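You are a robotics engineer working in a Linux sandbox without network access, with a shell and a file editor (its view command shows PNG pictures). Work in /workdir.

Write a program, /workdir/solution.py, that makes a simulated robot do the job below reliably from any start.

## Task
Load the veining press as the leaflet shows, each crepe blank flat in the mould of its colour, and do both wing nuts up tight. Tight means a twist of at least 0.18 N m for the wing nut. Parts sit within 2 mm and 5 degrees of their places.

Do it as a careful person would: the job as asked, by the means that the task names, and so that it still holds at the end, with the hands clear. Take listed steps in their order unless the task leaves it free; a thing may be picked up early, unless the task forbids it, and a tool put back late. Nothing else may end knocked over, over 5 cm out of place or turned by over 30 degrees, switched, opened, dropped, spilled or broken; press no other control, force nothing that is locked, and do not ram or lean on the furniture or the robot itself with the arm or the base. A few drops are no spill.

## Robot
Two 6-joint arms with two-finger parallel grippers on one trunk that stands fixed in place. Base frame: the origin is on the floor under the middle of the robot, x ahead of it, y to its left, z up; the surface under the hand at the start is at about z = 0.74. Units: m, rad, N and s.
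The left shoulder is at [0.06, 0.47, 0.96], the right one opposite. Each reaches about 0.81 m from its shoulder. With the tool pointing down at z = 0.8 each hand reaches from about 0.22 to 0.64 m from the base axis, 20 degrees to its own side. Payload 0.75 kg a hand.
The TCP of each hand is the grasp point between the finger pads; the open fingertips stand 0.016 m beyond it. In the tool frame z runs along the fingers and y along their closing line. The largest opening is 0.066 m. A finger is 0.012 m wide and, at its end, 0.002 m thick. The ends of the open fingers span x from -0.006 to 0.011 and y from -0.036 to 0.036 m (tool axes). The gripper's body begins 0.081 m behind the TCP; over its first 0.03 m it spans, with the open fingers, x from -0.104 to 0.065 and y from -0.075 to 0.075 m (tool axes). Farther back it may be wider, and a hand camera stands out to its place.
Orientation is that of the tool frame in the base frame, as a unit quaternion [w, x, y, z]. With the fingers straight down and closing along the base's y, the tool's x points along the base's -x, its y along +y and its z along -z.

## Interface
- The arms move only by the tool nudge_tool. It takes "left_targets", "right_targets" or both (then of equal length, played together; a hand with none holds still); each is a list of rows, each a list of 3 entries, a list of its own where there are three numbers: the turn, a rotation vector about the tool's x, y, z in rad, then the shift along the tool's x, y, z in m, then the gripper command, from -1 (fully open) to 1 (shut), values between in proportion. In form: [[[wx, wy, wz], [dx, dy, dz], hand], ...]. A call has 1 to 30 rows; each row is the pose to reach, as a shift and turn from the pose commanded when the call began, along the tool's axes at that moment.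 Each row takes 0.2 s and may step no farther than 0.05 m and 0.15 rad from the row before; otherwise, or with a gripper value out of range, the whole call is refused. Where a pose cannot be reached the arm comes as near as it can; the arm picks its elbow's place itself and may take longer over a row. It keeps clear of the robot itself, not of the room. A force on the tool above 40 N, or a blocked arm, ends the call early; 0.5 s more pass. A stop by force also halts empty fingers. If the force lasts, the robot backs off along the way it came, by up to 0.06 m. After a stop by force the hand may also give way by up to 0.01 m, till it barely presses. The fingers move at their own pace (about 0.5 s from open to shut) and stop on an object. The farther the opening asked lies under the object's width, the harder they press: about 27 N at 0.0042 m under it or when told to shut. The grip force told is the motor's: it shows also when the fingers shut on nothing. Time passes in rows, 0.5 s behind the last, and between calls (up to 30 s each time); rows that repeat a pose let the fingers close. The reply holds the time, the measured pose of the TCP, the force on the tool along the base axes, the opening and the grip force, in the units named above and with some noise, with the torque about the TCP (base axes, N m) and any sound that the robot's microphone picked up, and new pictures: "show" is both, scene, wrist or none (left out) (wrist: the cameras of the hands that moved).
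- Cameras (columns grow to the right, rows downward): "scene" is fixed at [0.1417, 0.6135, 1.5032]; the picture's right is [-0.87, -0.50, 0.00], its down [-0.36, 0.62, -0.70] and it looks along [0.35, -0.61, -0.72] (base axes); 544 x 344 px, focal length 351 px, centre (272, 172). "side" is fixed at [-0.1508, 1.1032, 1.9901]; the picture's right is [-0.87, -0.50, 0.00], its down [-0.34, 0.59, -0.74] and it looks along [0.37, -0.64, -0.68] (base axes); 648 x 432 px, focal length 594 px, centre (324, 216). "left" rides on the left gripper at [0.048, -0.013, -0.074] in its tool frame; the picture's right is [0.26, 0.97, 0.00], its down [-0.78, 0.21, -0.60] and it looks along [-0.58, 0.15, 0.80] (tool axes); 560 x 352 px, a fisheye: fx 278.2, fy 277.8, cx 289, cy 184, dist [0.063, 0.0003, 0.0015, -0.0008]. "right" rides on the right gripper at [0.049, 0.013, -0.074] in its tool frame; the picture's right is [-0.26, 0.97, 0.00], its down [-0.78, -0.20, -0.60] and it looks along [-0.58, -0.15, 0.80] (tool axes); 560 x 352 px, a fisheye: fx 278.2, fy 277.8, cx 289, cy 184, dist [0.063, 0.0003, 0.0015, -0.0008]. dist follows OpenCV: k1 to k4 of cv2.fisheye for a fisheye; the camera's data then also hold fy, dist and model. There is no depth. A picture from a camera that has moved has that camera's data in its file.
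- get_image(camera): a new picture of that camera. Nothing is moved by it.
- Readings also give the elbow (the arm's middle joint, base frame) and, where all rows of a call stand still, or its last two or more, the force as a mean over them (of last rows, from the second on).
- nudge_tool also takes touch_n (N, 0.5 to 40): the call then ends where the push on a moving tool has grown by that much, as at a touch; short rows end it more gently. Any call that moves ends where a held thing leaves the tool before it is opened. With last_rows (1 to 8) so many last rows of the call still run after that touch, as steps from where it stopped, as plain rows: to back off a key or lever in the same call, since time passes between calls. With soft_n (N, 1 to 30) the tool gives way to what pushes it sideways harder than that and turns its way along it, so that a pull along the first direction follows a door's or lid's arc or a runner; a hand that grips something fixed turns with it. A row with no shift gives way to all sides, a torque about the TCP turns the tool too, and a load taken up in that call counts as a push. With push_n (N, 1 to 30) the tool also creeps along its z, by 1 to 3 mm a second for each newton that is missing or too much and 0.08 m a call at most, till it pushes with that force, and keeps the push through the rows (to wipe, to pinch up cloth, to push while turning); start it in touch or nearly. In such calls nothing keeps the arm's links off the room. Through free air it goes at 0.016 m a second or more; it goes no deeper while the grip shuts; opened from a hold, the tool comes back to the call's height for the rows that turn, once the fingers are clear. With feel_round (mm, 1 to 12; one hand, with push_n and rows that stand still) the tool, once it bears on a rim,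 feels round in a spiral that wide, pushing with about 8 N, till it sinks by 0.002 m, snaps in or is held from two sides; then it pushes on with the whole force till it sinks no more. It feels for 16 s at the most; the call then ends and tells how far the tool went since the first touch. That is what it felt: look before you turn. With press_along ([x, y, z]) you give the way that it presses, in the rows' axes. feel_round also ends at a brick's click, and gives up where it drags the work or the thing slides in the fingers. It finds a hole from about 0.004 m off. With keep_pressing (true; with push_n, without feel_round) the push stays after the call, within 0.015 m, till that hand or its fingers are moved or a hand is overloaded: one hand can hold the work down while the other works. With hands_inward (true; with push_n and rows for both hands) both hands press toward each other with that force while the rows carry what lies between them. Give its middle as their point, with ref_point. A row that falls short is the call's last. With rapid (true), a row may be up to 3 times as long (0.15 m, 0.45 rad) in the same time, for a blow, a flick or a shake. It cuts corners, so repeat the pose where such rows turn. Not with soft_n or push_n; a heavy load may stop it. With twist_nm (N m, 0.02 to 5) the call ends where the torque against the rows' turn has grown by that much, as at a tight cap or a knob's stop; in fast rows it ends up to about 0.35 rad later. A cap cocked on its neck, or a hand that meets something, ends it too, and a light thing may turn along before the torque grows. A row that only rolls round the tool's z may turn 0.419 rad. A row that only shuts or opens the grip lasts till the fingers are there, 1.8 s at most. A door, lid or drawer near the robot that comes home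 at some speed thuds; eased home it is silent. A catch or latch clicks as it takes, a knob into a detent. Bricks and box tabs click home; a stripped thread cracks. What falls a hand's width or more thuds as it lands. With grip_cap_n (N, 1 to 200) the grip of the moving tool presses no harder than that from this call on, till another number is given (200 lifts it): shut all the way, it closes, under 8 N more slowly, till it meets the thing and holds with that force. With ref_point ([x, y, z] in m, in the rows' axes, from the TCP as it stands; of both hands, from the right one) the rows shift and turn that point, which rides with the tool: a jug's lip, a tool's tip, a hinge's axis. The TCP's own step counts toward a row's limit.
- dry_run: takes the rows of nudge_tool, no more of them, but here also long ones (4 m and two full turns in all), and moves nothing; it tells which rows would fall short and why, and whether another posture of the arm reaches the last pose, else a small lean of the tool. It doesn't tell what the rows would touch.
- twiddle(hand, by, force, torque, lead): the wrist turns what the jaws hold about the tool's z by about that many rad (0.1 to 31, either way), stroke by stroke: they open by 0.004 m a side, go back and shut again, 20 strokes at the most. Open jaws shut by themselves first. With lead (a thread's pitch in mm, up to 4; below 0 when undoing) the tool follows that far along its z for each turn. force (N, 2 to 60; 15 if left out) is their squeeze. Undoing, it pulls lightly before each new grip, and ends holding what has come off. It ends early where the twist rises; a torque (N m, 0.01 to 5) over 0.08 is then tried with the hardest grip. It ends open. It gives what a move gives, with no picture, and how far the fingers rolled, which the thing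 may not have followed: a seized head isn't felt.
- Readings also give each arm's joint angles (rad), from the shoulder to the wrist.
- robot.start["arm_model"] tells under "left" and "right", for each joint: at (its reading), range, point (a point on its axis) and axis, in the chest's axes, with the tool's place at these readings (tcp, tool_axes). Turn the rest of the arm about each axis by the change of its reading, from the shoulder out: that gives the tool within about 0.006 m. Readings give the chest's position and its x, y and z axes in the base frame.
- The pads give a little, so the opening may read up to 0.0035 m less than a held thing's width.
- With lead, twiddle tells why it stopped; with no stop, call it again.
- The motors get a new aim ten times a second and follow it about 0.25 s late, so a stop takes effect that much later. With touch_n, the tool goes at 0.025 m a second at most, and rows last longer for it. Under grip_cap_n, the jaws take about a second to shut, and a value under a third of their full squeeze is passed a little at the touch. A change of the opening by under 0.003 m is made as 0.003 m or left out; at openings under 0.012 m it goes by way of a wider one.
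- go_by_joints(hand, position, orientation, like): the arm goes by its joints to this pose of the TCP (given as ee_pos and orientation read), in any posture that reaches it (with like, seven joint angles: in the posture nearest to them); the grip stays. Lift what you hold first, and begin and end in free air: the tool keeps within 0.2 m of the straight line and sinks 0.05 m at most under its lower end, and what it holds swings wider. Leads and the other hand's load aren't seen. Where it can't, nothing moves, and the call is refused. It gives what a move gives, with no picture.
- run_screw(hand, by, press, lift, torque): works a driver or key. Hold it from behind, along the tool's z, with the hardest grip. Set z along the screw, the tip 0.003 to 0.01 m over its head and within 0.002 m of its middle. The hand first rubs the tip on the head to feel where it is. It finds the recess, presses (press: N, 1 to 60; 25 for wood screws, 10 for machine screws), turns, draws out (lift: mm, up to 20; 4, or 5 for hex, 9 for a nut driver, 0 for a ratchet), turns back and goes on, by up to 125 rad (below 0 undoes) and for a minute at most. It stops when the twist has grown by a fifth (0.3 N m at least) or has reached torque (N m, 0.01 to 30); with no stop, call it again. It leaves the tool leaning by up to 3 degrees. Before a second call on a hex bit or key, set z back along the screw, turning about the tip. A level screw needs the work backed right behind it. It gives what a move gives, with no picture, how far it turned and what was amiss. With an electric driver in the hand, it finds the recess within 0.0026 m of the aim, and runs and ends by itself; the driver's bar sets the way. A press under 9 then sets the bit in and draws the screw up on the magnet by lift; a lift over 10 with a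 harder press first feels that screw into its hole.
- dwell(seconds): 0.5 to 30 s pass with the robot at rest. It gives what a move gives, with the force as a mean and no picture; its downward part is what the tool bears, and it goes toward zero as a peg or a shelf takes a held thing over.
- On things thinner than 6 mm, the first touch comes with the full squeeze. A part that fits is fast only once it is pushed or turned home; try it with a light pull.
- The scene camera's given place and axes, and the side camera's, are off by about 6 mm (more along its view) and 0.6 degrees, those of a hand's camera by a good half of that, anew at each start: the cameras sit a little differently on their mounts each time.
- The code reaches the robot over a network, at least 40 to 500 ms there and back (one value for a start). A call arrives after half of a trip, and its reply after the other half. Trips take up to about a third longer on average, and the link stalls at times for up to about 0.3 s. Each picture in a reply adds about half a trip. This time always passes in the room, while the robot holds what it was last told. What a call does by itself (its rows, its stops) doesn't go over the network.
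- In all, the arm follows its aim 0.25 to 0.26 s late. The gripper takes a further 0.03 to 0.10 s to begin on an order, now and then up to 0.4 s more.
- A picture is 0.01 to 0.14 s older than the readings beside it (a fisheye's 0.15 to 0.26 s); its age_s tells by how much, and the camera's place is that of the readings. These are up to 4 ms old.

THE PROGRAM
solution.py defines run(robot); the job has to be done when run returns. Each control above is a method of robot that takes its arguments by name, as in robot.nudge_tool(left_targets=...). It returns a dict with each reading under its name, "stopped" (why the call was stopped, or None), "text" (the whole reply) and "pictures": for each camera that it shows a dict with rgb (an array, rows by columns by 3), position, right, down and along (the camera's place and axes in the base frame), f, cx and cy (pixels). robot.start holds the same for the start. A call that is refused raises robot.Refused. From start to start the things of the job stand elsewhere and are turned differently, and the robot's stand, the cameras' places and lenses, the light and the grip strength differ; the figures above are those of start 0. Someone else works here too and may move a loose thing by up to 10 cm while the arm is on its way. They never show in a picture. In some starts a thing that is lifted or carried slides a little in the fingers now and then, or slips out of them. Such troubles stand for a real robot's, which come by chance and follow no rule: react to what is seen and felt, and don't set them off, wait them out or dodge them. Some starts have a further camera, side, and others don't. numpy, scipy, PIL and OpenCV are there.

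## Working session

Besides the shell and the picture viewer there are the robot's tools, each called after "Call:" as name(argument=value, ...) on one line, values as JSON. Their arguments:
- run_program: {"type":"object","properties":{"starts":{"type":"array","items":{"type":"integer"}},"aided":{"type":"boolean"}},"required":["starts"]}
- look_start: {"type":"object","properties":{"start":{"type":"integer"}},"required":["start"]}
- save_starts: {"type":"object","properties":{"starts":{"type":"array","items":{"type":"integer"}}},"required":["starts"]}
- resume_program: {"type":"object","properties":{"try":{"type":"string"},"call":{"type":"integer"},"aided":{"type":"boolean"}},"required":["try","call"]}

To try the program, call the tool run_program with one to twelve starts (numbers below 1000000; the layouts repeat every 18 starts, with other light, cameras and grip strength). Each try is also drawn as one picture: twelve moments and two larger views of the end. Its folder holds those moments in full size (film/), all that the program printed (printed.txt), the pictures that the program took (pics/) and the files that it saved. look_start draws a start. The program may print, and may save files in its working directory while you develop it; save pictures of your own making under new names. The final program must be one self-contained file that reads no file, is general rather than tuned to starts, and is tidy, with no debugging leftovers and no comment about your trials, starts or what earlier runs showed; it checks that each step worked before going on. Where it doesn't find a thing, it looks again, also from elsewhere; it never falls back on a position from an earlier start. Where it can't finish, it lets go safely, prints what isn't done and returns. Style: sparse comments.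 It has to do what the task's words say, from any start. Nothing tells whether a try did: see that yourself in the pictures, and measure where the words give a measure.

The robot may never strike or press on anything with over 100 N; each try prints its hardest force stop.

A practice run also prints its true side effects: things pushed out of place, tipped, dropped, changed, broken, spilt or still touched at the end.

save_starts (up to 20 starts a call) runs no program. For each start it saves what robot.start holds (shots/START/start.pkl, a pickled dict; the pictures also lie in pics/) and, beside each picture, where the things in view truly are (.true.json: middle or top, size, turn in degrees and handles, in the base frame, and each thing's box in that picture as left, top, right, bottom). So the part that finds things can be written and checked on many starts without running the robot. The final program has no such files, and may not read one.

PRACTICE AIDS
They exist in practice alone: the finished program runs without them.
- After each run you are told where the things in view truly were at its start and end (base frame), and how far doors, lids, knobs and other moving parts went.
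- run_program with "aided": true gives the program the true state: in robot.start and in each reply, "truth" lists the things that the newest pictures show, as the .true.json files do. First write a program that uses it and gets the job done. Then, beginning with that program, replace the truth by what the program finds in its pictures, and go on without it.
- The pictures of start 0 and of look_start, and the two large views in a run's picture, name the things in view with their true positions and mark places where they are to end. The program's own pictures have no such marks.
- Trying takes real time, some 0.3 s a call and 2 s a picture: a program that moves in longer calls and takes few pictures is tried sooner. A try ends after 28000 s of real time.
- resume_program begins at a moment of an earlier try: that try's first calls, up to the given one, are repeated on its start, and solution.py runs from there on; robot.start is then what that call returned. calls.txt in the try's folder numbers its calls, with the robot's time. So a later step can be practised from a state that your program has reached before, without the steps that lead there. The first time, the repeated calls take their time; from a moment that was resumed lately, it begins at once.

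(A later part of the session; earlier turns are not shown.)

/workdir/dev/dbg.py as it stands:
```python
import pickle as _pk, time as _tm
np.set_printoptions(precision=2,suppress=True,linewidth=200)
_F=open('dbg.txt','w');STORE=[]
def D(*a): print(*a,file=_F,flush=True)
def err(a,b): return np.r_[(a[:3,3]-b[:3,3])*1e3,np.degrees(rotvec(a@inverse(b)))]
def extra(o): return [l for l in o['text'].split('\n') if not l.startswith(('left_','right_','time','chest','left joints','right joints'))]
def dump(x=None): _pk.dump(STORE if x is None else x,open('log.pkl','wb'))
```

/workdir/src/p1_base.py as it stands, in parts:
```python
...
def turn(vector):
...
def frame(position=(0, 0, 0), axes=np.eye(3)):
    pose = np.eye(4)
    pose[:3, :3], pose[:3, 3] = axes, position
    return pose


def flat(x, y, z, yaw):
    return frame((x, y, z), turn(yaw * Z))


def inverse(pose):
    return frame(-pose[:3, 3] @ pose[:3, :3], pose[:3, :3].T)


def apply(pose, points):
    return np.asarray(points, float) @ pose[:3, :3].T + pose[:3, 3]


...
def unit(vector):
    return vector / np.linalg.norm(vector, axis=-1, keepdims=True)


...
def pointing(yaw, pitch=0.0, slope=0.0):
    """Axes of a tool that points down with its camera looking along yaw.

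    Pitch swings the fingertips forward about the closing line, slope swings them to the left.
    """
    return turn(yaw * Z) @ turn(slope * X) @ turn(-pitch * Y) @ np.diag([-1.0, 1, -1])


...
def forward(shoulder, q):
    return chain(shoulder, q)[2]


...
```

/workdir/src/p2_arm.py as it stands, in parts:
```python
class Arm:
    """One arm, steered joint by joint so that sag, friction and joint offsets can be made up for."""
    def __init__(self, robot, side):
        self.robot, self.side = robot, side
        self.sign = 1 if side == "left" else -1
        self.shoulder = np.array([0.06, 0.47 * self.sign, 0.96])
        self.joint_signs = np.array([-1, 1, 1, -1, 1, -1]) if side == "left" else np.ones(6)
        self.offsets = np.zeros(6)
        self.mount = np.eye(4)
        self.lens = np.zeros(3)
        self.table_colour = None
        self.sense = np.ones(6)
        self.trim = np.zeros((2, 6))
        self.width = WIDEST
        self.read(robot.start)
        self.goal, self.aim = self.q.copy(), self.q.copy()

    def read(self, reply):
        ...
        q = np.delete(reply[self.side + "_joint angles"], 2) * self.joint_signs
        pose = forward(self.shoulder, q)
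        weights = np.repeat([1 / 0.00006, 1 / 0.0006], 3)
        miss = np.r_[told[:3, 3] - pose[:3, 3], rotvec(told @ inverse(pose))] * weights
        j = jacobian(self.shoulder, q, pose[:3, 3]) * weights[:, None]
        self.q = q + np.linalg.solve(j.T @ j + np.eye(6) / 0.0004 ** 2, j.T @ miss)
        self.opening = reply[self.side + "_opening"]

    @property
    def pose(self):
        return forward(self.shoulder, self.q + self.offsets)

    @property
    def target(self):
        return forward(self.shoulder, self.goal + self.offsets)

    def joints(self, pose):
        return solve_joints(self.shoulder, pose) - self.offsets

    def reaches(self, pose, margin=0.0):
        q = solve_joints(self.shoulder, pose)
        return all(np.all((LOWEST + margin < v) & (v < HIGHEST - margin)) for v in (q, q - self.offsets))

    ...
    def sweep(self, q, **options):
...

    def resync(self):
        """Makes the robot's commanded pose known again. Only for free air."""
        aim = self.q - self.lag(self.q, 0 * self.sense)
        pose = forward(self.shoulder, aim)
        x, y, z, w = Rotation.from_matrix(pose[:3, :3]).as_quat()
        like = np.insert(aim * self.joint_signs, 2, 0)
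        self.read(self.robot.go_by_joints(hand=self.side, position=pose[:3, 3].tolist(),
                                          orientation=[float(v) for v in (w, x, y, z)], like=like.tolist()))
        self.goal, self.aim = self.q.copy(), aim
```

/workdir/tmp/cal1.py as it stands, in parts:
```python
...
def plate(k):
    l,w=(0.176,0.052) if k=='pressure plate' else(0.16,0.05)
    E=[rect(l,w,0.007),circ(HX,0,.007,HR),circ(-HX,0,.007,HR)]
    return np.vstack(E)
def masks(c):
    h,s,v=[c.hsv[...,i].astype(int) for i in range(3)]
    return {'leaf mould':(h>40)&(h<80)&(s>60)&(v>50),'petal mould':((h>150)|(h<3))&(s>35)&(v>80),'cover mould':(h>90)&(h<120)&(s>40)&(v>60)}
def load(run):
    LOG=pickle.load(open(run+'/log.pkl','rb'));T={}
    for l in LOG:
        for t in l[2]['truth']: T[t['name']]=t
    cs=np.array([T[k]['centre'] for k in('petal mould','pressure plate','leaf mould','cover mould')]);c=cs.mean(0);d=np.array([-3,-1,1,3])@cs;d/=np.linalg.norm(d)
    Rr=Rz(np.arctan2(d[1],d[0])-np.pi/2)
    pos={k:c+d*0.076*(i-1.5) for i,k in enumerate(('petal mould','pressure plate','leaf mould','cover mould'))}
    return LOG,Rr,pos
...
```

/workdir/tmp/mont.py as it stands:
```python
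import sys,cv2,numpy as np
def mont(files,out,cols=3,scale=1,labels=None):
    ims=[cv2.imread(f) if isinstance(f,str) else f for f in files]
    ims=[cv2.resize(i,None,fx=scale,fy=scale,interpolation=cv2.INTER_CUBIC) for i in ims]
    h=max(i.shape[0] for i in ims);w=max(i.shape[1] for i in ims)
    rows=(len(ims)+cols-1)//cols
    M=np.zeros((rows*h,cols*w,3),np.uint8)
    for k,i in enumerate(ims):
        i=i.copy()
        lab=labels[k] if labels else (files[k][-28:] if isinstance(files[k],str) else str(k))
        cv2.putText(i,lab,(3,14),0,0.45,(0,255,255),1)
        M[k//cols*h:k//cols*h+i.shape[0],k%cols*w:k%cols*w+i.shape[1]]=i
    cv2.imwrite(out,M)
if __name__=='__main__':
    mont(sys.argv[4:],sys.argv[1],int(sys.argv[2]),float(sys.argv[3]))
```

View /workdir/tmp/m2.png

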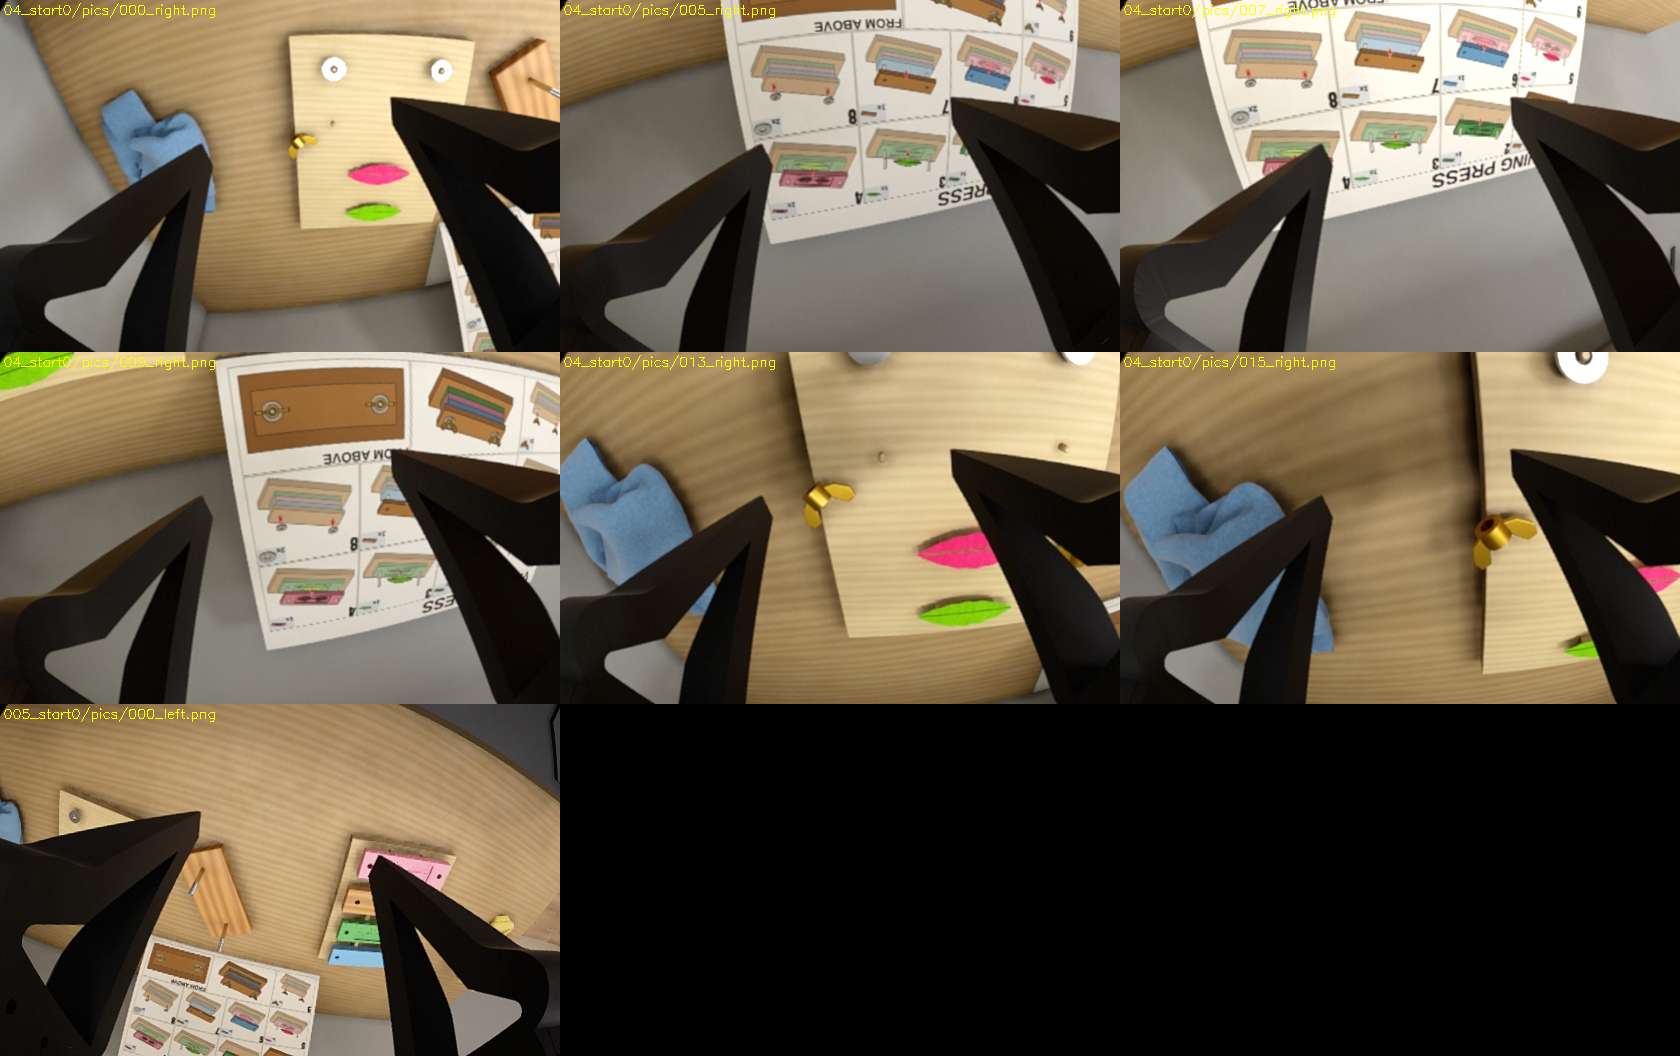

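```bash
cd /workdir && P=runs/004_start0/pics; python3 tmp/mont.py tmp/m2.png 3 1 $P/018_right.png $P/020_right.png $P/024_right.png $P/026_right.png $P/031_left.png $P/034_left.png $P/036_left.png $P/038_left.png $P/042_left.png $P/044_left.png runs/005_start0/pics/025_right.png runs/005_start0/pics/028_right.png
```

```text
(no output)
```

View /workdir/tmp/m2.png

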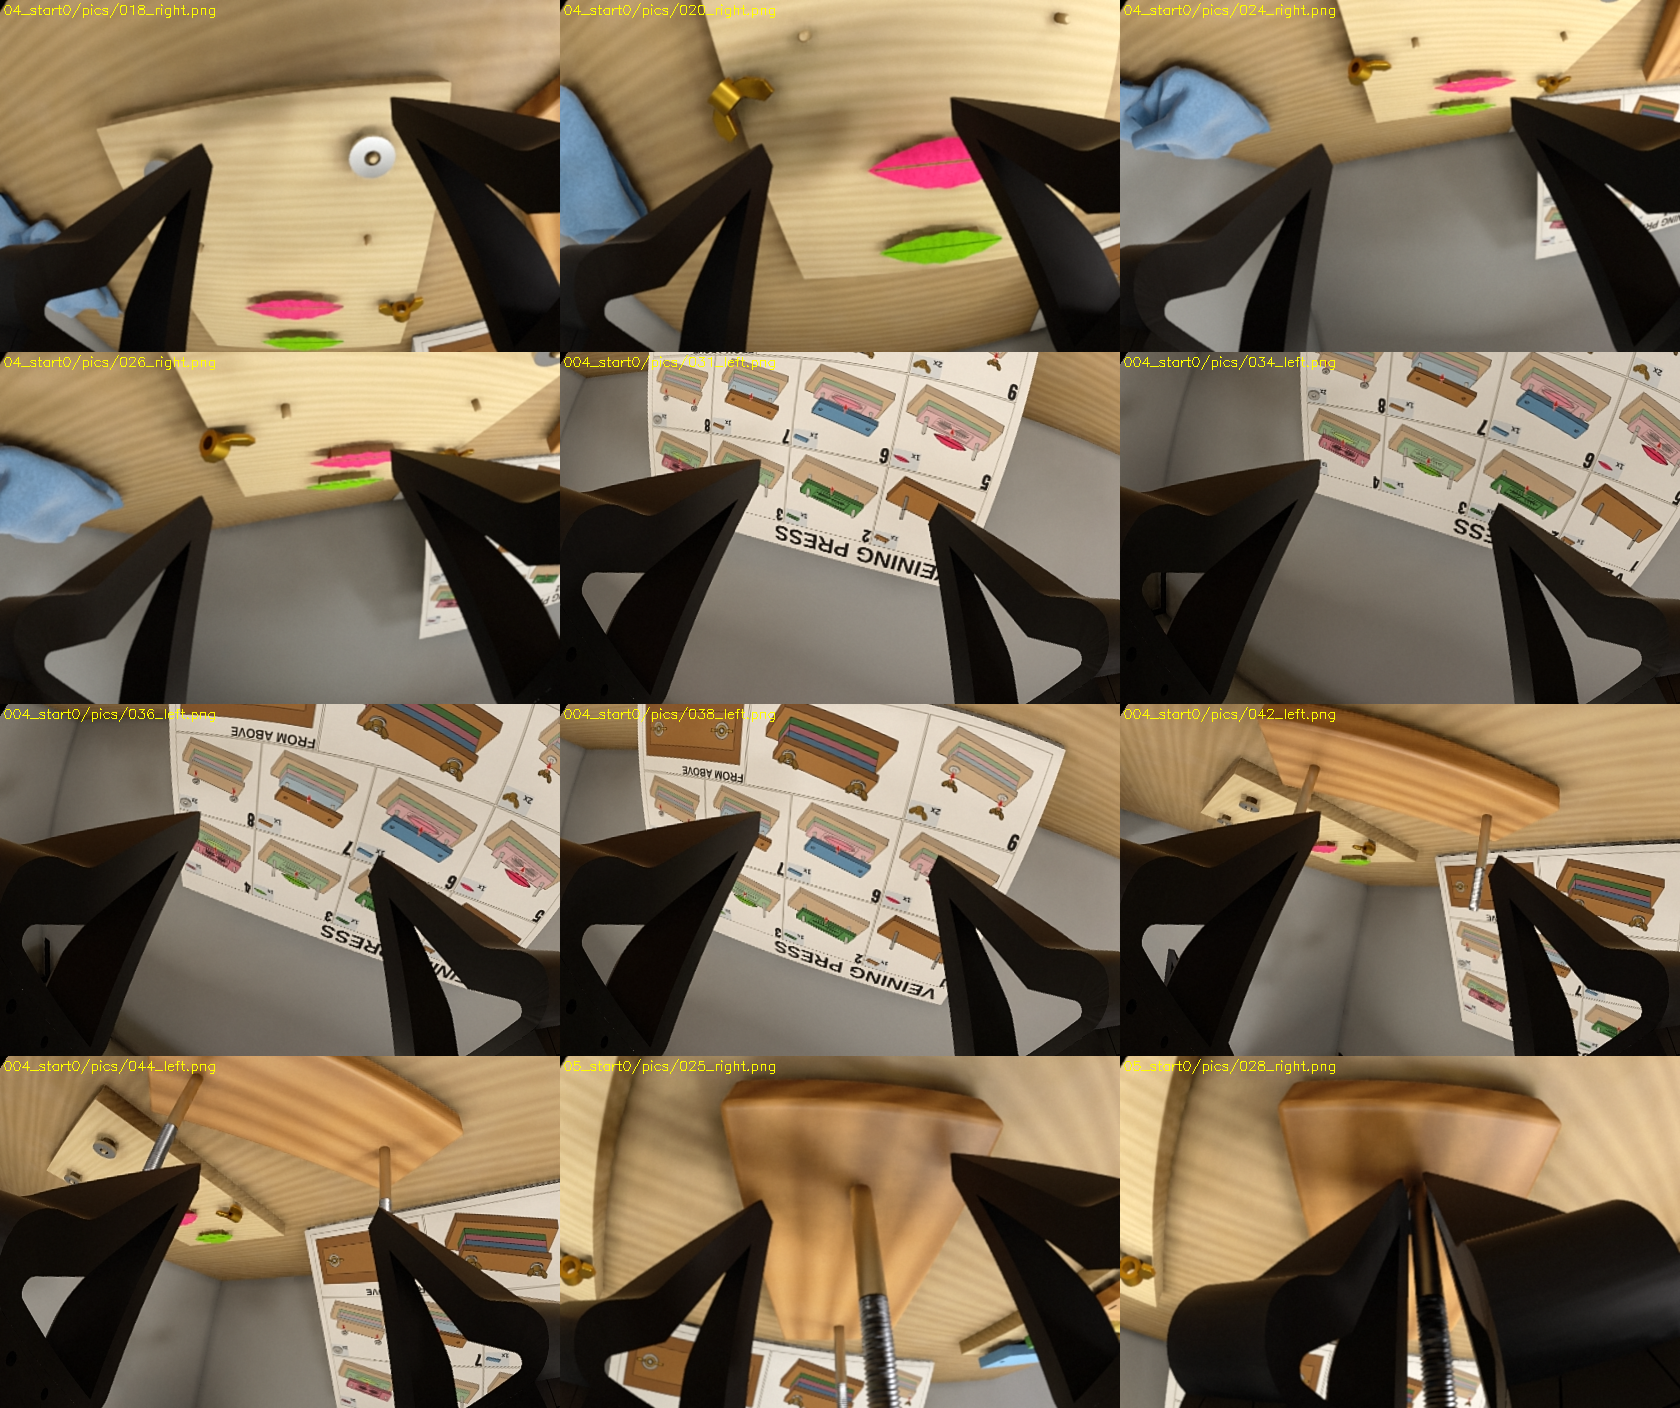

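```bash
cd /workdir && cat dev/lib0.py | head -70; python3 - <<'E'
import pickle,json,glob,numpy as np
s=pickle.load(open('shots/0/start.pkl','rb'));print({k:(v if k not in('pictures','arm_model','text') else '..') for k,v in s.items()})
print({k:v for k,v in s['pictures']['left'].items() if k!='rgb'})
print([(j['range']) for j in s['arm_model']['right']['joints']] if 'joints' in s['arm_model']['right'] else s['arm_model']['right'])
for n in range(18):
    T={}
    for f in glob.glob(f'shots/{n}/pics/*.true.json'):
        for t in json.load(open(f))['things']: T[(t['name'],tuple(t['centre']))]=t
    g=lambda nm:[t for k,t in T.items() if k[0]==nm]
    d=lambda t,s:np.hypot(t['centre'][0]-.06,t['centre'][1]-s*.47)
    o=f'{n:2d} '
    for nm,s_ in(('veining press base',1),('cover mould',1),('wired leaf blank',-1)):
        for t in g(nm): o+=f"{nm[:7]} {t['centre'][0]:.2f},{t['centre'][1]:.2f} y{t['yaw']:.0f} d{d(t,s_):.3f} | "
    for t in g('wing nut'): o+=f"nut {t['centre'][0]:.2f},{t['centre'][1]:.2f},{t['centre'][2]:.3f} y{t['yaw']:.0f} t{t['tilt']} d{d(t,-1):.2f} | "
    print(o)
E
```

```text
import numpy as np
from scipy.spatial.transform import Rotation as Rot
L1,L2,L3,KINK=0.30594,0.3,0.1997,0.1974
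LO=np.array([-3.054,-1.815,0.035,-3.054,-1.832,-3.054]);HI=np.array([3.054,1.221,3.106,3.054,2.199,3.054])
SH={'left':np.array([0.06,0.47,0.96]),'right':np.array([0.06,-0.47,0.96])}
SG={'left':np.array([-1,1,1,-1,1,-1.]),'right':np.ones(6)}
def Rz(a): c,s=np.cos(a),np.sin(a);return np.array([[c,-s,0],[s,c,0],[0,0,1]])
def Ry(a): c,s=np.cos(a),np.sin(a);return np.array([[c,0,s],[0,1,0],[-s,0,c]])
def Rx(a): c,s=np.cos(a),np.sin(a);return np.array([[1,0,0],[0,c,-s],[0,s,c]])
def fk(side,q):
    a=Rz(q[0]);e=SH[side]+a@Ry(q[1]+KINK)[:,2]*L1
    f=a@Ry(q[1]+q[2]);w=e+f[:,2]*L2
    R=f@Rz(q[3])@Ry(q[4])@Rz(q[5])
    return w+R[:,2]*L3,R
def ik(side,p,R,flip=False):
    w=p-R[:,2]*L3-SH[side];d=np.linalg.norm(w)
    c=(d*d-L1*L1-L2*L2)/(2*L1*L2)
    if abs(c)>1: return None
    b=np.arccos(c);q0=np.arctan2(w[1],w[0])
    q1=np.arctan2(np.hypot(w[0],w[1]),w[2])-np.arctan2(L2*np.sin(b),L1+L2*np.cos(b))-KINK
    q2=b+KINK;M=(Rz(q0)@Ry(q1+q2)).T@R
    s=-1 if flip else 1
    return np.array([q0,q1,q2,np.arctan2(s*M[1,2],s*M[0,2]),s*np.arccos(np.clip(M[2,2],-1,1)),np.arctan2(s*M[2,1],-s*M[2,0])])
def jq(o,side): return np.array(o[side+'_joint angles'])[[0,1,3,4,5,6]]*SG[side]
import cv2, pickle, time, os
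np.set_printoptions(precision=4,suppress=True,linewidth=160)
def quat2R(q): return Rot.from_quat([q[1],q[2],q[3],q[0]]).as_matrix()
def rv(v): return Rot.from_rotvec(v).as_matrix()
def log(R): return Rot.from_matrix(R).as_rotvec()
DOWN=np.diag([-1.,1,-1])
def down(yaw=0,pitch=0): return rv([0,0,yaw])@rv([0,-pitch,0])@DOWN
def lean(side,p,yaw,reach=0.585,least=0):
    d=np.array(p)-SH[side];az=np.arctan2(d[1],d[0])
    for t in np.arange(least,1.5,0.01):
        R=rv(t*np.array([np.sin(az),-np.cos(az),0]))@down(yaw)
        if np.linalg.norm(d-R[:,2]*L3)<reach: return R
LOG=[]
class Arm:
    def __init__(s,robot,side):
        s.r=robot;s.side=side;s.last=robot.start;s.read(robot.start);s.pc=s.p.copy();s.Rc=s.R.copy();s.g=-1.
    def read(s,o):
        s.last=o;s.p=np.array(o[s.side+'_ee_pos']);s.R=quat2R(o[s.side+'_orientation']);s.q=jq(o,s.side)
    def rows(s,p,R,g,v=0.04,w=0.12,hold=0):
        d=s.Rc.T@(p-s.pc);a=log(s.Rc.T@R)
        n=int(max(1,np.ceil(np.linalg.norm(d)/v),np.ceil(np.linalg.norm(a)/w)))
        return [[list(a*min(1,k/n)),list(d*min(1,k/n)),g] for k in range(1,n+1+hold)]
    def go(s,p=None,R=None,g=None,v=0.04,w=0.12,hold=0,**kw):
        p=s.pc if p is None else np.array(p,float);R=s.Rc if R is None else R;g=s.g if g is None else g
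        while True:
            rows=s.rows(p,R,g,v,w,hold);part=rows[:30]
            for r in part:
                if ik(s.side,s.pc+s.Rc@np.array(r[1]),s.Rc@rv(r[0])) is None: print('UNREACH')
            o=s.r.nudge_tool(**{s.side+'_targets':part},**kw)
            s.pc=s.pc+s.Rc@np.array(part[-1][1]);s.Rc=s.Rc@rv(part[-1][0]);s.g=g
            s.read(o)
            if o['stopped'] or len(rows)<=30: break
        qc=ik(s.side,s.pc,s.Rc)
        print(s.side,'t',o['time'],'cmd',s.pc,'err',(s.p-s.pc)*1e3,'dq',None if qc is None else np.round((s.q-qc)*1e3),'F',o[s.side+'_contact_force'],'open',o[s.side+'_opening'],o[s.side+'_gripper_force'],o['stopped'])
        extra=[l for l in o['text'].split('\n') if not l.startswith(('left_','right_','time','chest','left joints','right joints'))]
        if extra: print('   ',extra)
        if o['stopped']: s.pc=s.p.copy();s.Rc=s.R.copy()
        return o
    def pic(s,tag='',cam=None):
        o=s.r.get_image(camera=cam or s.side);LOG.append((tag,cam or s.side,dict(o),dict(s.last),s.pc.copy(),s.Rc.copy()));return o
def dump(): pickle.dump(LOG,open('log.pkl','wb'))
def G(w): return float(np.clip(1-2*w/0.066,-1,1))
def R2quat(R): q=Rot.from_matrix(R).as_quat();return [float(q[3]),float(q[0]),float(q[1]),float(q[2])]
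def gbj(s,p,R):
    q=ik(s.side,np.array(p),R)*SG[s.side]
    o=s.r.go_by_joints(hand=s.side,position=[float(x) for x in p],orientation=R2quat(R),like=[float(x) for x in np.insert(q,2,0)])
{'stopped': None, 'text': '..', 'time': 0.0, 'left_ee_pos': [0.2783, 0.0794, 1.082], 'left_orientation': [-0.005, 0.003, 1.0, 0.011], 'left_contact_force': [0.0, -0.5, -0.4], 'left_torque': [0.0, 0.01, 0.01], 'left_opening': 0.066, 'left_gripper_force': 0.0, 'left_joint angles': [1.061, 0.347, 0.0, 1.021, 0.0, 1.796, 1.056], 'left_elbow': [0.137, 0.332, 1.2219], 'right_ee_pos': [0.4402, -0.3011, 0.9904], 'right_orientation': [-0.009, -0.002, 1.0, -0.004], 'right_contact_force': [-0.1, -0.6, 0.2], 'right_torque': [-0.02, -0.02, 0.03], 'right_opening': 0.066, 'right_gripper_force': 0.2, 'right_joint angles': [0.417, 0.222, 0.0, 1.515, 0.002, 1.426, 0.412], 'right_elbow': [0.1739, -0.4201, 1.2389], 'chest position': [-0.0, -0.0001, 0.9601], 'chest axes': [[1.0, 0.0, 0.0], [0.0, 1.0, 0.0], [0.0, 0.0, 1.0]], 'pictures': '..', 'arm_model': '..'}
{'position': array([0.2307, 0.065 , 1.1555]), 'right': array([-0.2514,  0.9676,  0.0205]), 'down': array([0.7821, 0.1906, 0.5933]), 'along': array([ 0.5702,  0.1652, -0.8047]), 'f': 278.2, 'cx': 289.0, 'cy': 184.0, 'fy': 277.8, 'dist': array([ 0.063 ,  0.0003,  0.0015, -0.0008]), 'model': 'fisheye', 'age_s': 0.212}
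{'at': [0.41766, 0.22235, 0.0, 1.51425, 0.00105, 1.42524, 0.4126], 'range': [[-3.05433, 3.05433], [-1.81514, 1.22173], [0.0, 0.0], [0.03491, 3.10669], [-3.05433, 3.05433], [-1.8326, 2.19911], [-3.05433, 3.05433]], 'point': [[0.06, -0.47, -0.0481], [0.06, -0.47, 0.0], [0.06, -0.47, 0.0], [0.1736, -0.4196, 0.2795], [0.3539, -0.3396, 0.2465], [0.444, -0.2996, 0.23], [0.442, -0.3003, 0.1253]], 'axis': [[0.0, 0.0, 1.0], [-0.4057, 0.914, 0.0], [0.0, 0.0, 0.0], [-0.4057, 0.914, 0.0], [0.9015, 0.4001, -0.165], [-0.4055, 0.9141, 0.0011], [-0.0188, -0.0072, -0.9998]], 'slides': [False, False, False, False, False, False, False], 'tcp': [0.4403, -0.301, 0.0303], 'tool_axes': [[-0.9998, -0.0042, 0.0181], [-0.0043, 1.0, -0.0071], [-0.018, -0.0072, -0.9998]]}
 0 veining 0.57,0.01 y27 d0.687 | cover m 0.63,0.35 y-81 d0.583 | wired l 0.67,-0.25 y-100 d0.653 | nut 0.64,-0.15,0.766 y-91 t90 d0.66 | nut 0.55,-0.32,0.766 y115 t90 d0.51 | 
 1 veining 0.53,0.10 y-11 d0.599 | cover m 0.64,0.38 y-86 d0.586 | wired l 0.68,-0.20 y-90 d0.676 | nut 0.53,-0.09,0.750 y25 t0 d0.61 | nut 0.51,-0.30,0.766 y-11 t90 d0.48 | 
 2 veining 0.50,-0.05 y35 d0.677 | cover m 0.67,0.23 y-87 d0.658 | wired l 0.68,-0.27 y-88 d0.649 | nut 0.69,-0.33,0.766 y-175 t90 d0.65 | nut 0.54,-0.39,0.750 y-179 t0 d0.49 | 
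 3 veining 0.50,-0.02 y-9 d0.659 | cover m 0.64,0.32 y-73 d0.604 | wired l 0.69,-0.33 y-92 d0.642 | nut 0.62,-0.45,0.748 y7 t90 d0.56 | nut 0.56,-0.35,0.766 y-143 t90 d0.51 | 
 4 veining 0.58,-0.04 y43 d0.726 | cover m 0.69,0.25 y-92 d0.664 | wired l 0.68,-0.31 y-85 d0.639 | nut 0.60,-0.20,0.753 y-124 t36 d0.60 | nut 0.53,-0.35,0.766 y43 t90 d0.49 | 
 5 veining 0.49,-0.02 y-95 d0.655 | cover m 0.63,0.25 y-87 d0.610 | wired l 0.68,-0.30 y-93 d0.644 | nut 0.60,-0.45,0.748 y-142 t90 d0.54 | nut 0.53,-0.38,0.766 y-41 t90 d0.48 | 
 6 veining 0.51,-0.05 y-166 d0.687 | cover m 0.65,0.28 y-76 d0.615 | wired l 0.68,-0.30 y-93 d0.646 | nut 0.61,-0.17,0.748 y-40 t90 d0.63 | nut 0.53,-0.40,0.766 y170 t90 d0.48 | 
 7 veining 0.59,0.04 y-55 d0.686 | cover m 0.64,0.29 y-84 d0.610 | wired l 0.69,-0.35 y-90 d0.643 | nut 0.61,-0.17,0.748 y-178 t90 d0.63 | nut 0.51,-0.36,0.766 y68 t90 d0.46 | 
 8 veining 0.58,0.03 y179 d0.683 | cover m 0.63,0.29 y-78 d0.598 | wired l 0.68,-0.29 y-84 d0.641 | nut 0.71,-0.37,0.766 y-135 t90 d0.66 | nut 0.55,-0.41,0.766 y-66 t90 d0.49 | 
 9 veining 0.53,0.01 y-151 d0.653 | cover m 0.64,0.25 y-96 d0.617 | wired l 0.68,-0.26 y-92 d0.651 | nut 0.68,-0.14,0.747 y-23 t122 d0.70 | nut 0.56,-0.34,0.766 y-55 t90 d0.51 | 
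10 veining 0.61,0.07 y66 d0.679 | cover m 0.63,0.33 y-109 d0.583 | wired l 0.69,-0.20 y-90 d0.679 | nut 0.59,-0.35,0.748 y-122 t90 d0.55 | nut 0.55,-0.27,0.768 y-90 t0 d0.53 | 
11 veining 0.53,-0.04 y9 d0.691 | cover m 0.67,0.29 y-89 d0.636 | wired l 0.68,-0.35 y-99 d0.626 | nut 0.60,-0.43,0.766 y122 t90 d0.54 | nut 0.52,-0.33,0.766 y93 t90 d0.48 | 
12 veining 0.60,-0.09 y11 d0.778 | cover m 0.62,0.23 y-117 d0.614 | wired l 0.68,-0.30 y-89 d0.645 | nut 0.57,-0.22,0.766 y158 t90 d0.57 | nut 0.54,-0.32,0.766 y-102 t90 d0.51 | 
13 veining 0.55,0.01 y16 d0.671 | cover m 0.62,0.23 y-109 d0.612 | wired l 0.69,-0.34 y-92 d0.639 | nut 0.61,-0.43,0.766 y155 t90 d0.55 | nut 0.56,-0.33,0.766 y82 t90 d0.52 | 
14 veining 0.56,-0.06 y88 d0.731 | cover m 0.64,0.23 y-101 d0.626 | wired l 0.69,-0.30 y-90 d0.646 | nut 0.52,-0.43,0.748 y-18 t90 d0.46 | nut 0.55,-0.36,0.768 y-90 t0 d0.50 | 
15 veining 0.57,0.10 y16 d0.631 | cover m 0.63,0.38 y-71 d0.579 | wired l 0.69,-0.20 y-87 d0.683 | nut 0.54,-0.32,0.752 y-166 t63 d0.50 | nut 0.54,-0.24,0.766 y-163 t90 d0.53 | 
16 veining 0.58,0.13 y10 d0.622 | cover m 0.65,0.40 y-80 d0.591 | wired l 0.68,-0.26 y-100 d0.649 | nut 0.60,-0.13,0.751 y48 t72 d0.64 | nut 0.45,-0.33,0.766 y155 t90 d0.42 | 
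17 veining 0.50,-0.01 y132 d0.652 | cover m 0.68,0.25 y-88 d0.659 | wired l 0.67,-0.35 y-99 d0.626 | nut 0.48,-0.19,0.748 y-147 t90 d0.50 | nut 0.55,-0.41,0.766 y-145 t90 d0.49 | 
```

```bash
cd /workdir && cat > src/p3_vision.py <<'E'
# ---------------------------------------------------------------- pictures

# Chroma as (log red/green, log green/blue) beyond the table's: lowest and highest of each.
COLOURS = {
    "green": ((-0.95, -0.35), (-0.15, 0.7)),
    "pink": ((0.03, 0.55), (-0.75, -0.25)),
    "blue": ((-0.75, -0.28), (-0.8, -0.33)),
    "lime": ((-1.2, -0.3), (0.9, 6.0)),
    "magenta": ((0.7, 4.0), (-2.5, -0.45)),
    "orange": ((0.045, 0.28), (-0.08, 0.4)),
    "pale": ((-0.1, -0.02), (-0.16, 0.06)),
    "steel": ((-0.33, -0.08), (-0.55, -0.16)),
    "brass": ((-0.15, 0.5), (0.36, 6.0)),
}


def sample(image, pixels):
    shape, row = pixels.shape[:-1], pixels.reshape(-1, 2).astype(np.float32)
    grid = np.pad(row, ((0, -len(row) % 512), (0, 0))).reshape(-1, 512, 2)
    values = cv2.remap(image, grid[..., 0], grid[..., 1], cv2.INTER_LINEAR, borderMode=cv2.BORDER_CONSTANT)
    return values.reshape((-1,) + image.shape[2:])[:len(row)].reshape(shape + image.shape[2:])


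def twist(vector):
    return frame(vector[:3], turn(vector[3:6]))


class View:
    """A picture from a hand camera. Its place follows the arm's calibration."""

    def __init__(self, picture, arm):
        self.arm, self.q = arm, arm.q.copy()
        u, _, v = np.linalg.svd(np.array([picture["right"], picture["down"], picture["along"]], float).T)
        self.seat = inverse(forward(arm.shoulder, self.q)) @ frame(picture["position"], u @ v)
        self.focal = np.array([picture["f"], picture.get("fy", picture["f"])])
        self.centre = np.array([picture["cx"], picture["cy"]], float)
        self.bend = np.array(picture["dist"], float)
        rgb = np.asarray(picture["rgb"], np.float32)
        self.image = cv2.GaussianBlur(rgb, (0, 0), 0.7)
        logs = np.log(cv2.GaussianBlur(rgb, (0, 0), 1.0) + 4)
        tones = np.dstack([logs[..., 0] - logs[..., 1], logs[..., 1] - logs[..., 2], logs.max(2)])
        if arm.table_tones is None:
            wood = (tones[..., 2] > 4.2) & (tones[..., 0] > 0.04) & (tones[..., 1] > 0.15)
            arm.table_tones = np.median(tones[wood], 0)
        self.tones = tones - arm.table_tones
        self.clear = self.not_fingers()

    def not_fingers(self):
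        dark = (self.tones[..., 2] < -0.85).astype(np.uint8)
        _, labels = cv2.connectedComponents(dark)
        thick = cv2.erode((self.tones[..., 2] < -1.2).astype(np.uint8), np.ones((19, 19), np.uint8)) > 0
        fingers = np.isin(labels, np.unique(labels[thick])) & (dark > 0)
        clear = cv2.erode(1 - fingers.astype(np.float32), np.ones((7, 7), np.uint8))
        clear[:3], clear[-3:], clear[:, :3], clear[:, -3:] = 0, 0, 0, 0
        return clear

    def hand(self, errors=None):
        errors = self.arm.errors if errors is None else errors
        return forward(self.arm.shoulder, self.q + errors[:6])

    def place(self, errors=None):
        errors = self.arm.errors if errors is None else errors
        return self.hand(errors) @ self.seat @ twist(errors[6:12])

    def pixels(self, local, errors=None):
        """Where points, given in the camera's frame, lie in the picture."""
        lens = (self.arm.errors if errors is None else errors)[12:]
        radius = np.maximum(np.hypot(local[..., 0], local[..., 1]), 1e-9)
        angle = np.minimum(np.arctan2(radius, local[..., 2]), 1.5)
        bent = angle * np.polyval(np.r_[self.bend[::-1], 1], angle ** 2)
        return self.centre + lens[:2] + self.focal * (1 + lens[2]) * local[..., :2] * (bent / radius)[..., None]

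    def project(self, points):
        return self.pixels(apply(inverse(self.place()), points))

    def sees(self, points):
        return sample(self.clear, self.project(points)) > 0.99

    def likeness(self, colour):
        """From 0 to 1 for each pixel."""
        result = np.clip((self.tones[..., 2] + 1.3) / 0.3, 0, 1)
        for channel, (low, high) in enumerate(COLOURS[colour]):
            value, blur = self.tones[..., channel], 0.1 * min(high - low, 1.5)
            result = result * np.clip(np.minimum(value - low, high - value) / (2 * blur) + 0.5, 0, 1)
        return result.astype(np.float32)

    def edges_near(self, edges, pose, reach):
        """Finds the picture's edge across each edge point: pixels, normals, and which were seen and found."""
        relative = inverse(self.place()) @ pose
        at = self.pixels(apply(relative, edges[:, :3]))
        along = unit(self.pixels(apply(relative, edges[:, :3] + 1e-4 * edges[:, 3:])) - at + 1e-9)
        across = along[:, ::-1] * [1, -1]
        steps = np.arange(-reach - 1, reach + 1.01, 0.5)
        profile = sum(sample(self.image, (at + k * along)[:, None] + steps[:, None] * across[:, None]) for k in (-1, 0, 1))
        slope = np.linalg.norm(profile[:, 2:] - profile[:, :-2], axis=2) / (3 * np.exp(self.arm.table_tones[2]))
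        steps, rows = steps[1:-1], np.arange(len(at))
        peak = np.pad((slope[:, 1:-1] >= slope[:, :-2]) & (slope[:, 1:-1] >= slope[:, 2:]), ((0, 0), (1, 1)))
        best = np.argmax((peak * slope * np.exp(-0.5 * (steps / reach) ** 2))[:, 1:-1], 1) + 1
        before, top, after = (slope[rows, best + k] for k in (-1, 0, 1))
        offset = steps[best] + 0.25 * np.clip((before - after) / np.minimum(before - 2 * top + after, -1e-6), -2, 2)
        found = at + offset[:, None] * across
        seen = (sample(self.clear, at) > 0.99) & (sample(self.clear, found) > 0.99)
        return found, across, seen, seen & peak[rows, best] & (top > 0.02)


# ---------------------------------------------------------------- shapes

STUD_SPACING, STUD_RADIUS, STUD_HEIGHT = 0.132, 0.004, 0.096
BASE, PLATE, POCKET = 0.018, 0.014, 0.0035
STUDS = np.array([[STUD_SPACING / 2, 0, 0], [-STUD_SPACING / 2, 0, 0]])


def rim(corners, z, step=0.003):
    """Points and tangents along a closed outline."""
    parts = []
    for start, end in zip(corners, np.roll(corners, -1, 0)):
        count = max(int(np.linalg.norm(end - start) / step), 1)
        points = start + (end - start) * ((np.arange(count) + 0.5) / count)[:, None]
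        parts.append(np.c_[points, np.full(count, z), np.tile(unit(end - start), (count, 1)), np.zeros(count)])
    return np.vstack(parts)


def rectangle(length, width):
    return np.array([[1, 1], [-1, 1], [-1, -1], [1, -1]]) * [length / 2, width / 2]


def circle(radius, x=0.0, count=24):
    angles = np.arange(count) * 2 * np.pi / count
    return np.c_[x + radius * np.cos(angles), radius * np.sin(angles)]


def lens(length, width):
    x = np.linspace(-1, 1, 15)[:-1]
    half = np.c_[x * length / 2, (1 - x ** 2) * width / 2]
    return np.vstack([half, -half])


class Shape:
    """A flat-topped thing. Its frame lies in the middle of its underside, with x along it."""

    def __init__(self, name, colour, outline, height, marks=(), period=np.pi):
        self.name, self.colour, self.outline, self.height, self.period = name, colour, outline, height, period
        self.length, self.width = np.ptp(outline, axis=0)
        self.rims = np.vstack([rim(corners, height) for corners in (outline, *marks)])
        grid = np.mgrid[-1:1:25j, -1:1:9j].reshape(2, -1).T * [self.length / 2, self.width / 2] * 0.85
        inside = [cv2.pointPolygonTest((1e3 * outline).astype(np.float32), tuple(1.1e3 * p), False) > 0 for p in grid]
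        self.face = np.c_[grid[inside], np.full(sum(inside), height)]

    def edges(self, eye):
        return self.rims


class Press(Shape):
    def __init__(self, bare=True):
        super().__init__("press base", "orange", rectangle(0.2, 0.09), BASE)
        self.bare = bare

    def edges(self, eye):
        parts = [self.rims] if self.bare else []
        for stud in STUDS:
            sight = (eye - stud) * [1, 1, 0]
            angle = np.arccos(min(STUD_RADIUS / np.linalg.norm(sight), 1))
            heights = np.arange(STUD_HEIGHT - 0.03, STUD_HEIGHT - 0.001, 0.001)[:, None]
            for side in (1, -1):
                foot = stud + STUD_RADIUS * turn(side * angle * Z) @ unit(sight)
                parts.append(np.c_[foot + heights * Z, np.tile(Z, (len(heights), 1))])
        return np.vstack(parts)


HOLES = [circle(0.0045, x) for x in STUDS[:, 0]]
LEAF_MOULD = Shape("leaf mould", "green", rectangle(0.16, 0.05), PLATE, HOLES)
PETAL_MOULD = Shape("petal mould", "pink", rectangle(0.16, 0.05), PLATE, HOLES)
COVER_MOULD = Shape("cover mould", "blue", rectangle(0.16, 0.05), PLATE, HOLES)
PRESSURE_PLATE = Shape("pressure plate", "orange", rectangle(0.176, 0.052), PLATE, HOLES)
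LEAF_BLANK = Shape("leaf blank", "lime", lens(0.084, 0.03), 0.003)
PETAL_BLANK = Shape("petal blank", "magenta", lens(0.084, 0.03), 0.003)
WASHER = Shape("washer", "steel", circle(0.012, count=40), 0.003, [circle(0.0044)], period=0)
BOARD = Shape("blank board", "pale", rectangle(0.21, 0.27), 0.018)
PRESS = Press()


# ---------------------------------------------------------------- finding and measuring

def least_squares(misses, start, spread, scale, rounds=3, prior=None):
    """Robust Gauss-Newton; spread tells how far each unknown may be from its prior."""
    x = np.array(start, float)
    prior = x.copy() if prior is None else prior
    for _ in range(rounds):
        miss = misses(x)
        slopes = np.stack([(misses(x + 1e-3 * step) - miss) / 1e-3 for step in np.diag(spread)], 1)
        weights = 1 / (scale ** 2 + miss ** 2) / 4
        normal = slopes.T @ (slopes * weights[:, None]) + np.eye(len(x))
        x -= spread * np.linalg.solve(normal, slopes.T @ (weights * miss) + (x - prior) / spread)
    return x


class Sighting:
    """The edges of one shape as found in one view."""

    def __init__(self, shape, pose, view, reach):
        self.shape, self.view = shape, view
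        edges = shape.edges(apply(inverse(pose), view.place()[:3, 3]))
        found, across, seen, good = view.edges_near(edges, pose, reach)
        self.points, self.found, self.across = edges[good, :3], found[good], across[good]
        self.seen, self.total = seen.sum(), len(edges)

    def misses(self, relative, errors=None):
        return ((self.view.pixels(apply(relative, self.points), errors) - self.found) * self.across).sum(1)


LEVEL = np.array([0.02, 0.02, 1e-5, 1e-5, 1e-5, 0.2])
NEARLY_LEVEL = np.array([0.02, 0.02, 0.002, 0.015, 0.015, 0.2])
FREE = np.array([0.02, 0.02, 0.02, 0.1, 0.1, 0.2])


def fit(shape, pose, views, spread=LEVEL, reaches=(10, 6, 3, 2, 1.5)):
    """Moves the pose till the shape's edges lie on those in the views.

    Returns it with the share of the edges in sight that match, and the share in sight.
    """
    x = np.zeros(6)
    eyes = [inverse(view.place()) @ pose for view in views]
    for reach in reaches:
        sightings = [Sighting(shape, pose @ twist(x), view, reach) for view in views]

        def misses(change):
            return np.concatenate([s.misses(eye @ twist(change)) for s, eye in zip(sightings, eyes)])

        x = least_squares(misses, x, spread, 0.15 * reach, 2, np.zeros(6))
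    seen = sum(s.seen for s in sightings)
    return pose @ twist(x), (abs(misses(x)) < 0.8).sum() / max(seen, 10), seen / sum(s.total for s in sightings)


def coloured(shape, pose, view):
    """How much of the shape's top has its colour, as far as it is in sight."""
    points = apply(pose, shape.face)
    seen = view.sees(points)
    return sample(view.likeness(shape.colour), view.project(points))[seen].sum() / max(seen.sum(), 10)


def candidates(shape, view, near, radius, count=3):
    """Level poses within a radius of a point where the view shows a patch of the shape's size and colour."""
    cell = shape.length / 60 + 0.0004
    rim_width = max(0.008, 3 * cell)
    half = int((np.hypot(shape.length, shape.width) / 2 + rim_width) / cell) + 1
    steps = np.arange(-int(radius / cell) - half, int(radius / cell) + half + 1) * cell
    grid = np.dstack([*np.meshgrid(near[0] + steps, near[1] + steps), np.full((len(steps),) * 2, near[2])])
    pixels = view.project(grid + shape.height / 2 * Z)
    votes = (2 * sample(view.likeness(shape.colour), pixels) - 1) * (sample(view.clear, pixels) > 0.99)
    scores, yaws = [], np.arange(0, shape.period + 1e-6, np.pi / 40)
    for yaw in yaws:
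        inside = np.zeros((2 * half + 1,) * 2, np.uint8)
        corners = shape.outline @ turn(yaw * Z)[:2, :2].T / cell + half
        cv2.fillPoly(inside, [np.round(16 * corners).astype(np.int32)], 1, shift=4)
        around = (cv2.distanceTransform(1 - inside, cv2.DIST_L2, 3) <= rim_width / cell) - inside
        kernel = inside / inside.sum() - 0.6 * around / around.sum()
        scores.append(cv2.filter2D(votes.astype(np.float32), -1, kernel.astype(np.float32), borderType=cv2.BORDER_CONSTANT))
    best, which = np.max(scores, 0), np.argmax(scores, 0)
    best[np.linalg.norm(grid - near, axis=2) > radius] = -1
    poses = []
    for _ in range(count):
        spot = np.unravel_index(np.argmax(best), best.shape)
        if best[spot] < 0.5:
            break
        poses.append(flat(*grid[spot], yaws[which[spot]]))
        best[np.linalg.norm(grid - grid[spot], axis=2) < 0.6 * shape.width] = -1
    return poses


def detect(shape, view, near, radius, spread=NEARLY_LEVEL):
    """Poses of the shape in one view, the most certain first."""
    results = []
    for guess in candidates(shape, view, near, radius):
        pose, matched, seen = fit(shape, guess, [view], spread)
        colour = coloured(shape, pose, view)
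        if matched > 0.5 and seen > 0.4 and colour > 0.5:
            results.append((matched + colour + seen, pose))
    return [pose for _, pose in sorted(results, key=lambda result: -result[0])]


E
python3 - <<'E'
s=open('/workdir/src/p2_arm.py').read()
s=s.replace("""        self.offsets = np.zeros(6)
        self.mount = np.eye(4)
        self.lens = np.zeros(3)
        self.table_colour = None
""","""        self.errors = np.zeros(15)
        self.table_tones = None
""")
s=s.replace("""    @property
    def pose(self):""","""    @property
    def offsets(self):
        return self.errors[:6]

    @property
    def pose(self):""")
s=s.replace("""    def resync(self):""","""    def look(self):
        self.read(self.robot.get_image(camera=self.side))
        return View(self.reply["pictures"][self.side], self)

    def resync(self):""")
open('/workdir/src/p2_arm.py','w').write(s)
E
cat > dev/e7.py <<'E'
def viewpoint(arm, point, yaw, distance, pitch=0.0, slope=0.0, tip=0.3):
    axes = pointing(yaw, pitch, slope)
    eye = np.array([0.048, -0.013 * arm.sign, -0.074])
    sight = unit(np.array([-np.sin(tip), 0.08 * arm.sign, np.cos(tip)]))
    return frame(point - axes @ (eye + distance * sight), axes)

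def run(robot):
    rng=np.random.default_rng(1)
    T=robot.start['truth']
    arms=[Arm(robot,'left'),Arm(robot,'right')]
    things={}
    def note(o):
        t=o.get('truth') or []
        if isinstance(t,dict): t=t.get('things',t)
        for x in t: things[(x['name'],tuple(x['centre']))]=x
    note(robot.start)
    def snap(A,tag):
        A.read(robot.get_image(camera=A.side));note(A.reply)
        STORE.append((tag,A.side,A.q.copy(),A.reply['pictures'][A.side]))
    for A in arms:
        A.resync()
    for A in arms:
        home=A.goal.copy()
        s=A.sign
        for k,(pt,yaw,d) in enumerate([((0.53,0.3*s,0.76),0,0.33),((0.55,0.02*s,0.76),-0.6*s,0.36)]):
            P=viewpoint(A,np.array(pt),yaw,d,0.0,tip=0.4)
            for pitch in np.arange(0,0.8,0.05):
                P=viewpoint(A,np.array(pt),yaw,d,pitch,tip=0.4-pitch/2)
                if A.reaches(P,0.03):break
            A.sweep(A.joints(P),rest=1);snap(A,'survey')
        c=np.array([0.53,0.3,0.78]) if s>0 else np.array([0.56,-0.28,0.76])
        vs=[]
        while len(vs)<14:
            yaw=rng.uniform(-1.6,1.6);P=viewpoint(A,c,yaw,rng.uniform(0.19,0.3),rng.uniform(-0.45,0.4),rng.uniform(-0.4,0.4))
            if A.reaches(P,0.05) and P[2,3]>0.88 and P[0,3]<0.6: vs.append((yaw,P))
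        for yaw,P in sorted(vs,key=lambda v:v[0]):
            A.sweep(A.joints(P),rest=1);snap(A,'cal')
        if s>0: A.sweep(A.joints(frame([0.28,0.35,1.02],pointing(0))))
    dump((STORE,list(things.values())))
E
cat > build.sh <<'E'
#!/bin/sh
cd /workdir; cat src/p1_base.py src/p2_arm.py src/p3_vision.py "$@" > solution.py
E
chmod +x build.sh; ./build.sh dev/dbg.py dev/e7.py; python3 -c "import solution"; rm -f dbg.txt
```

```text
(no output)
```

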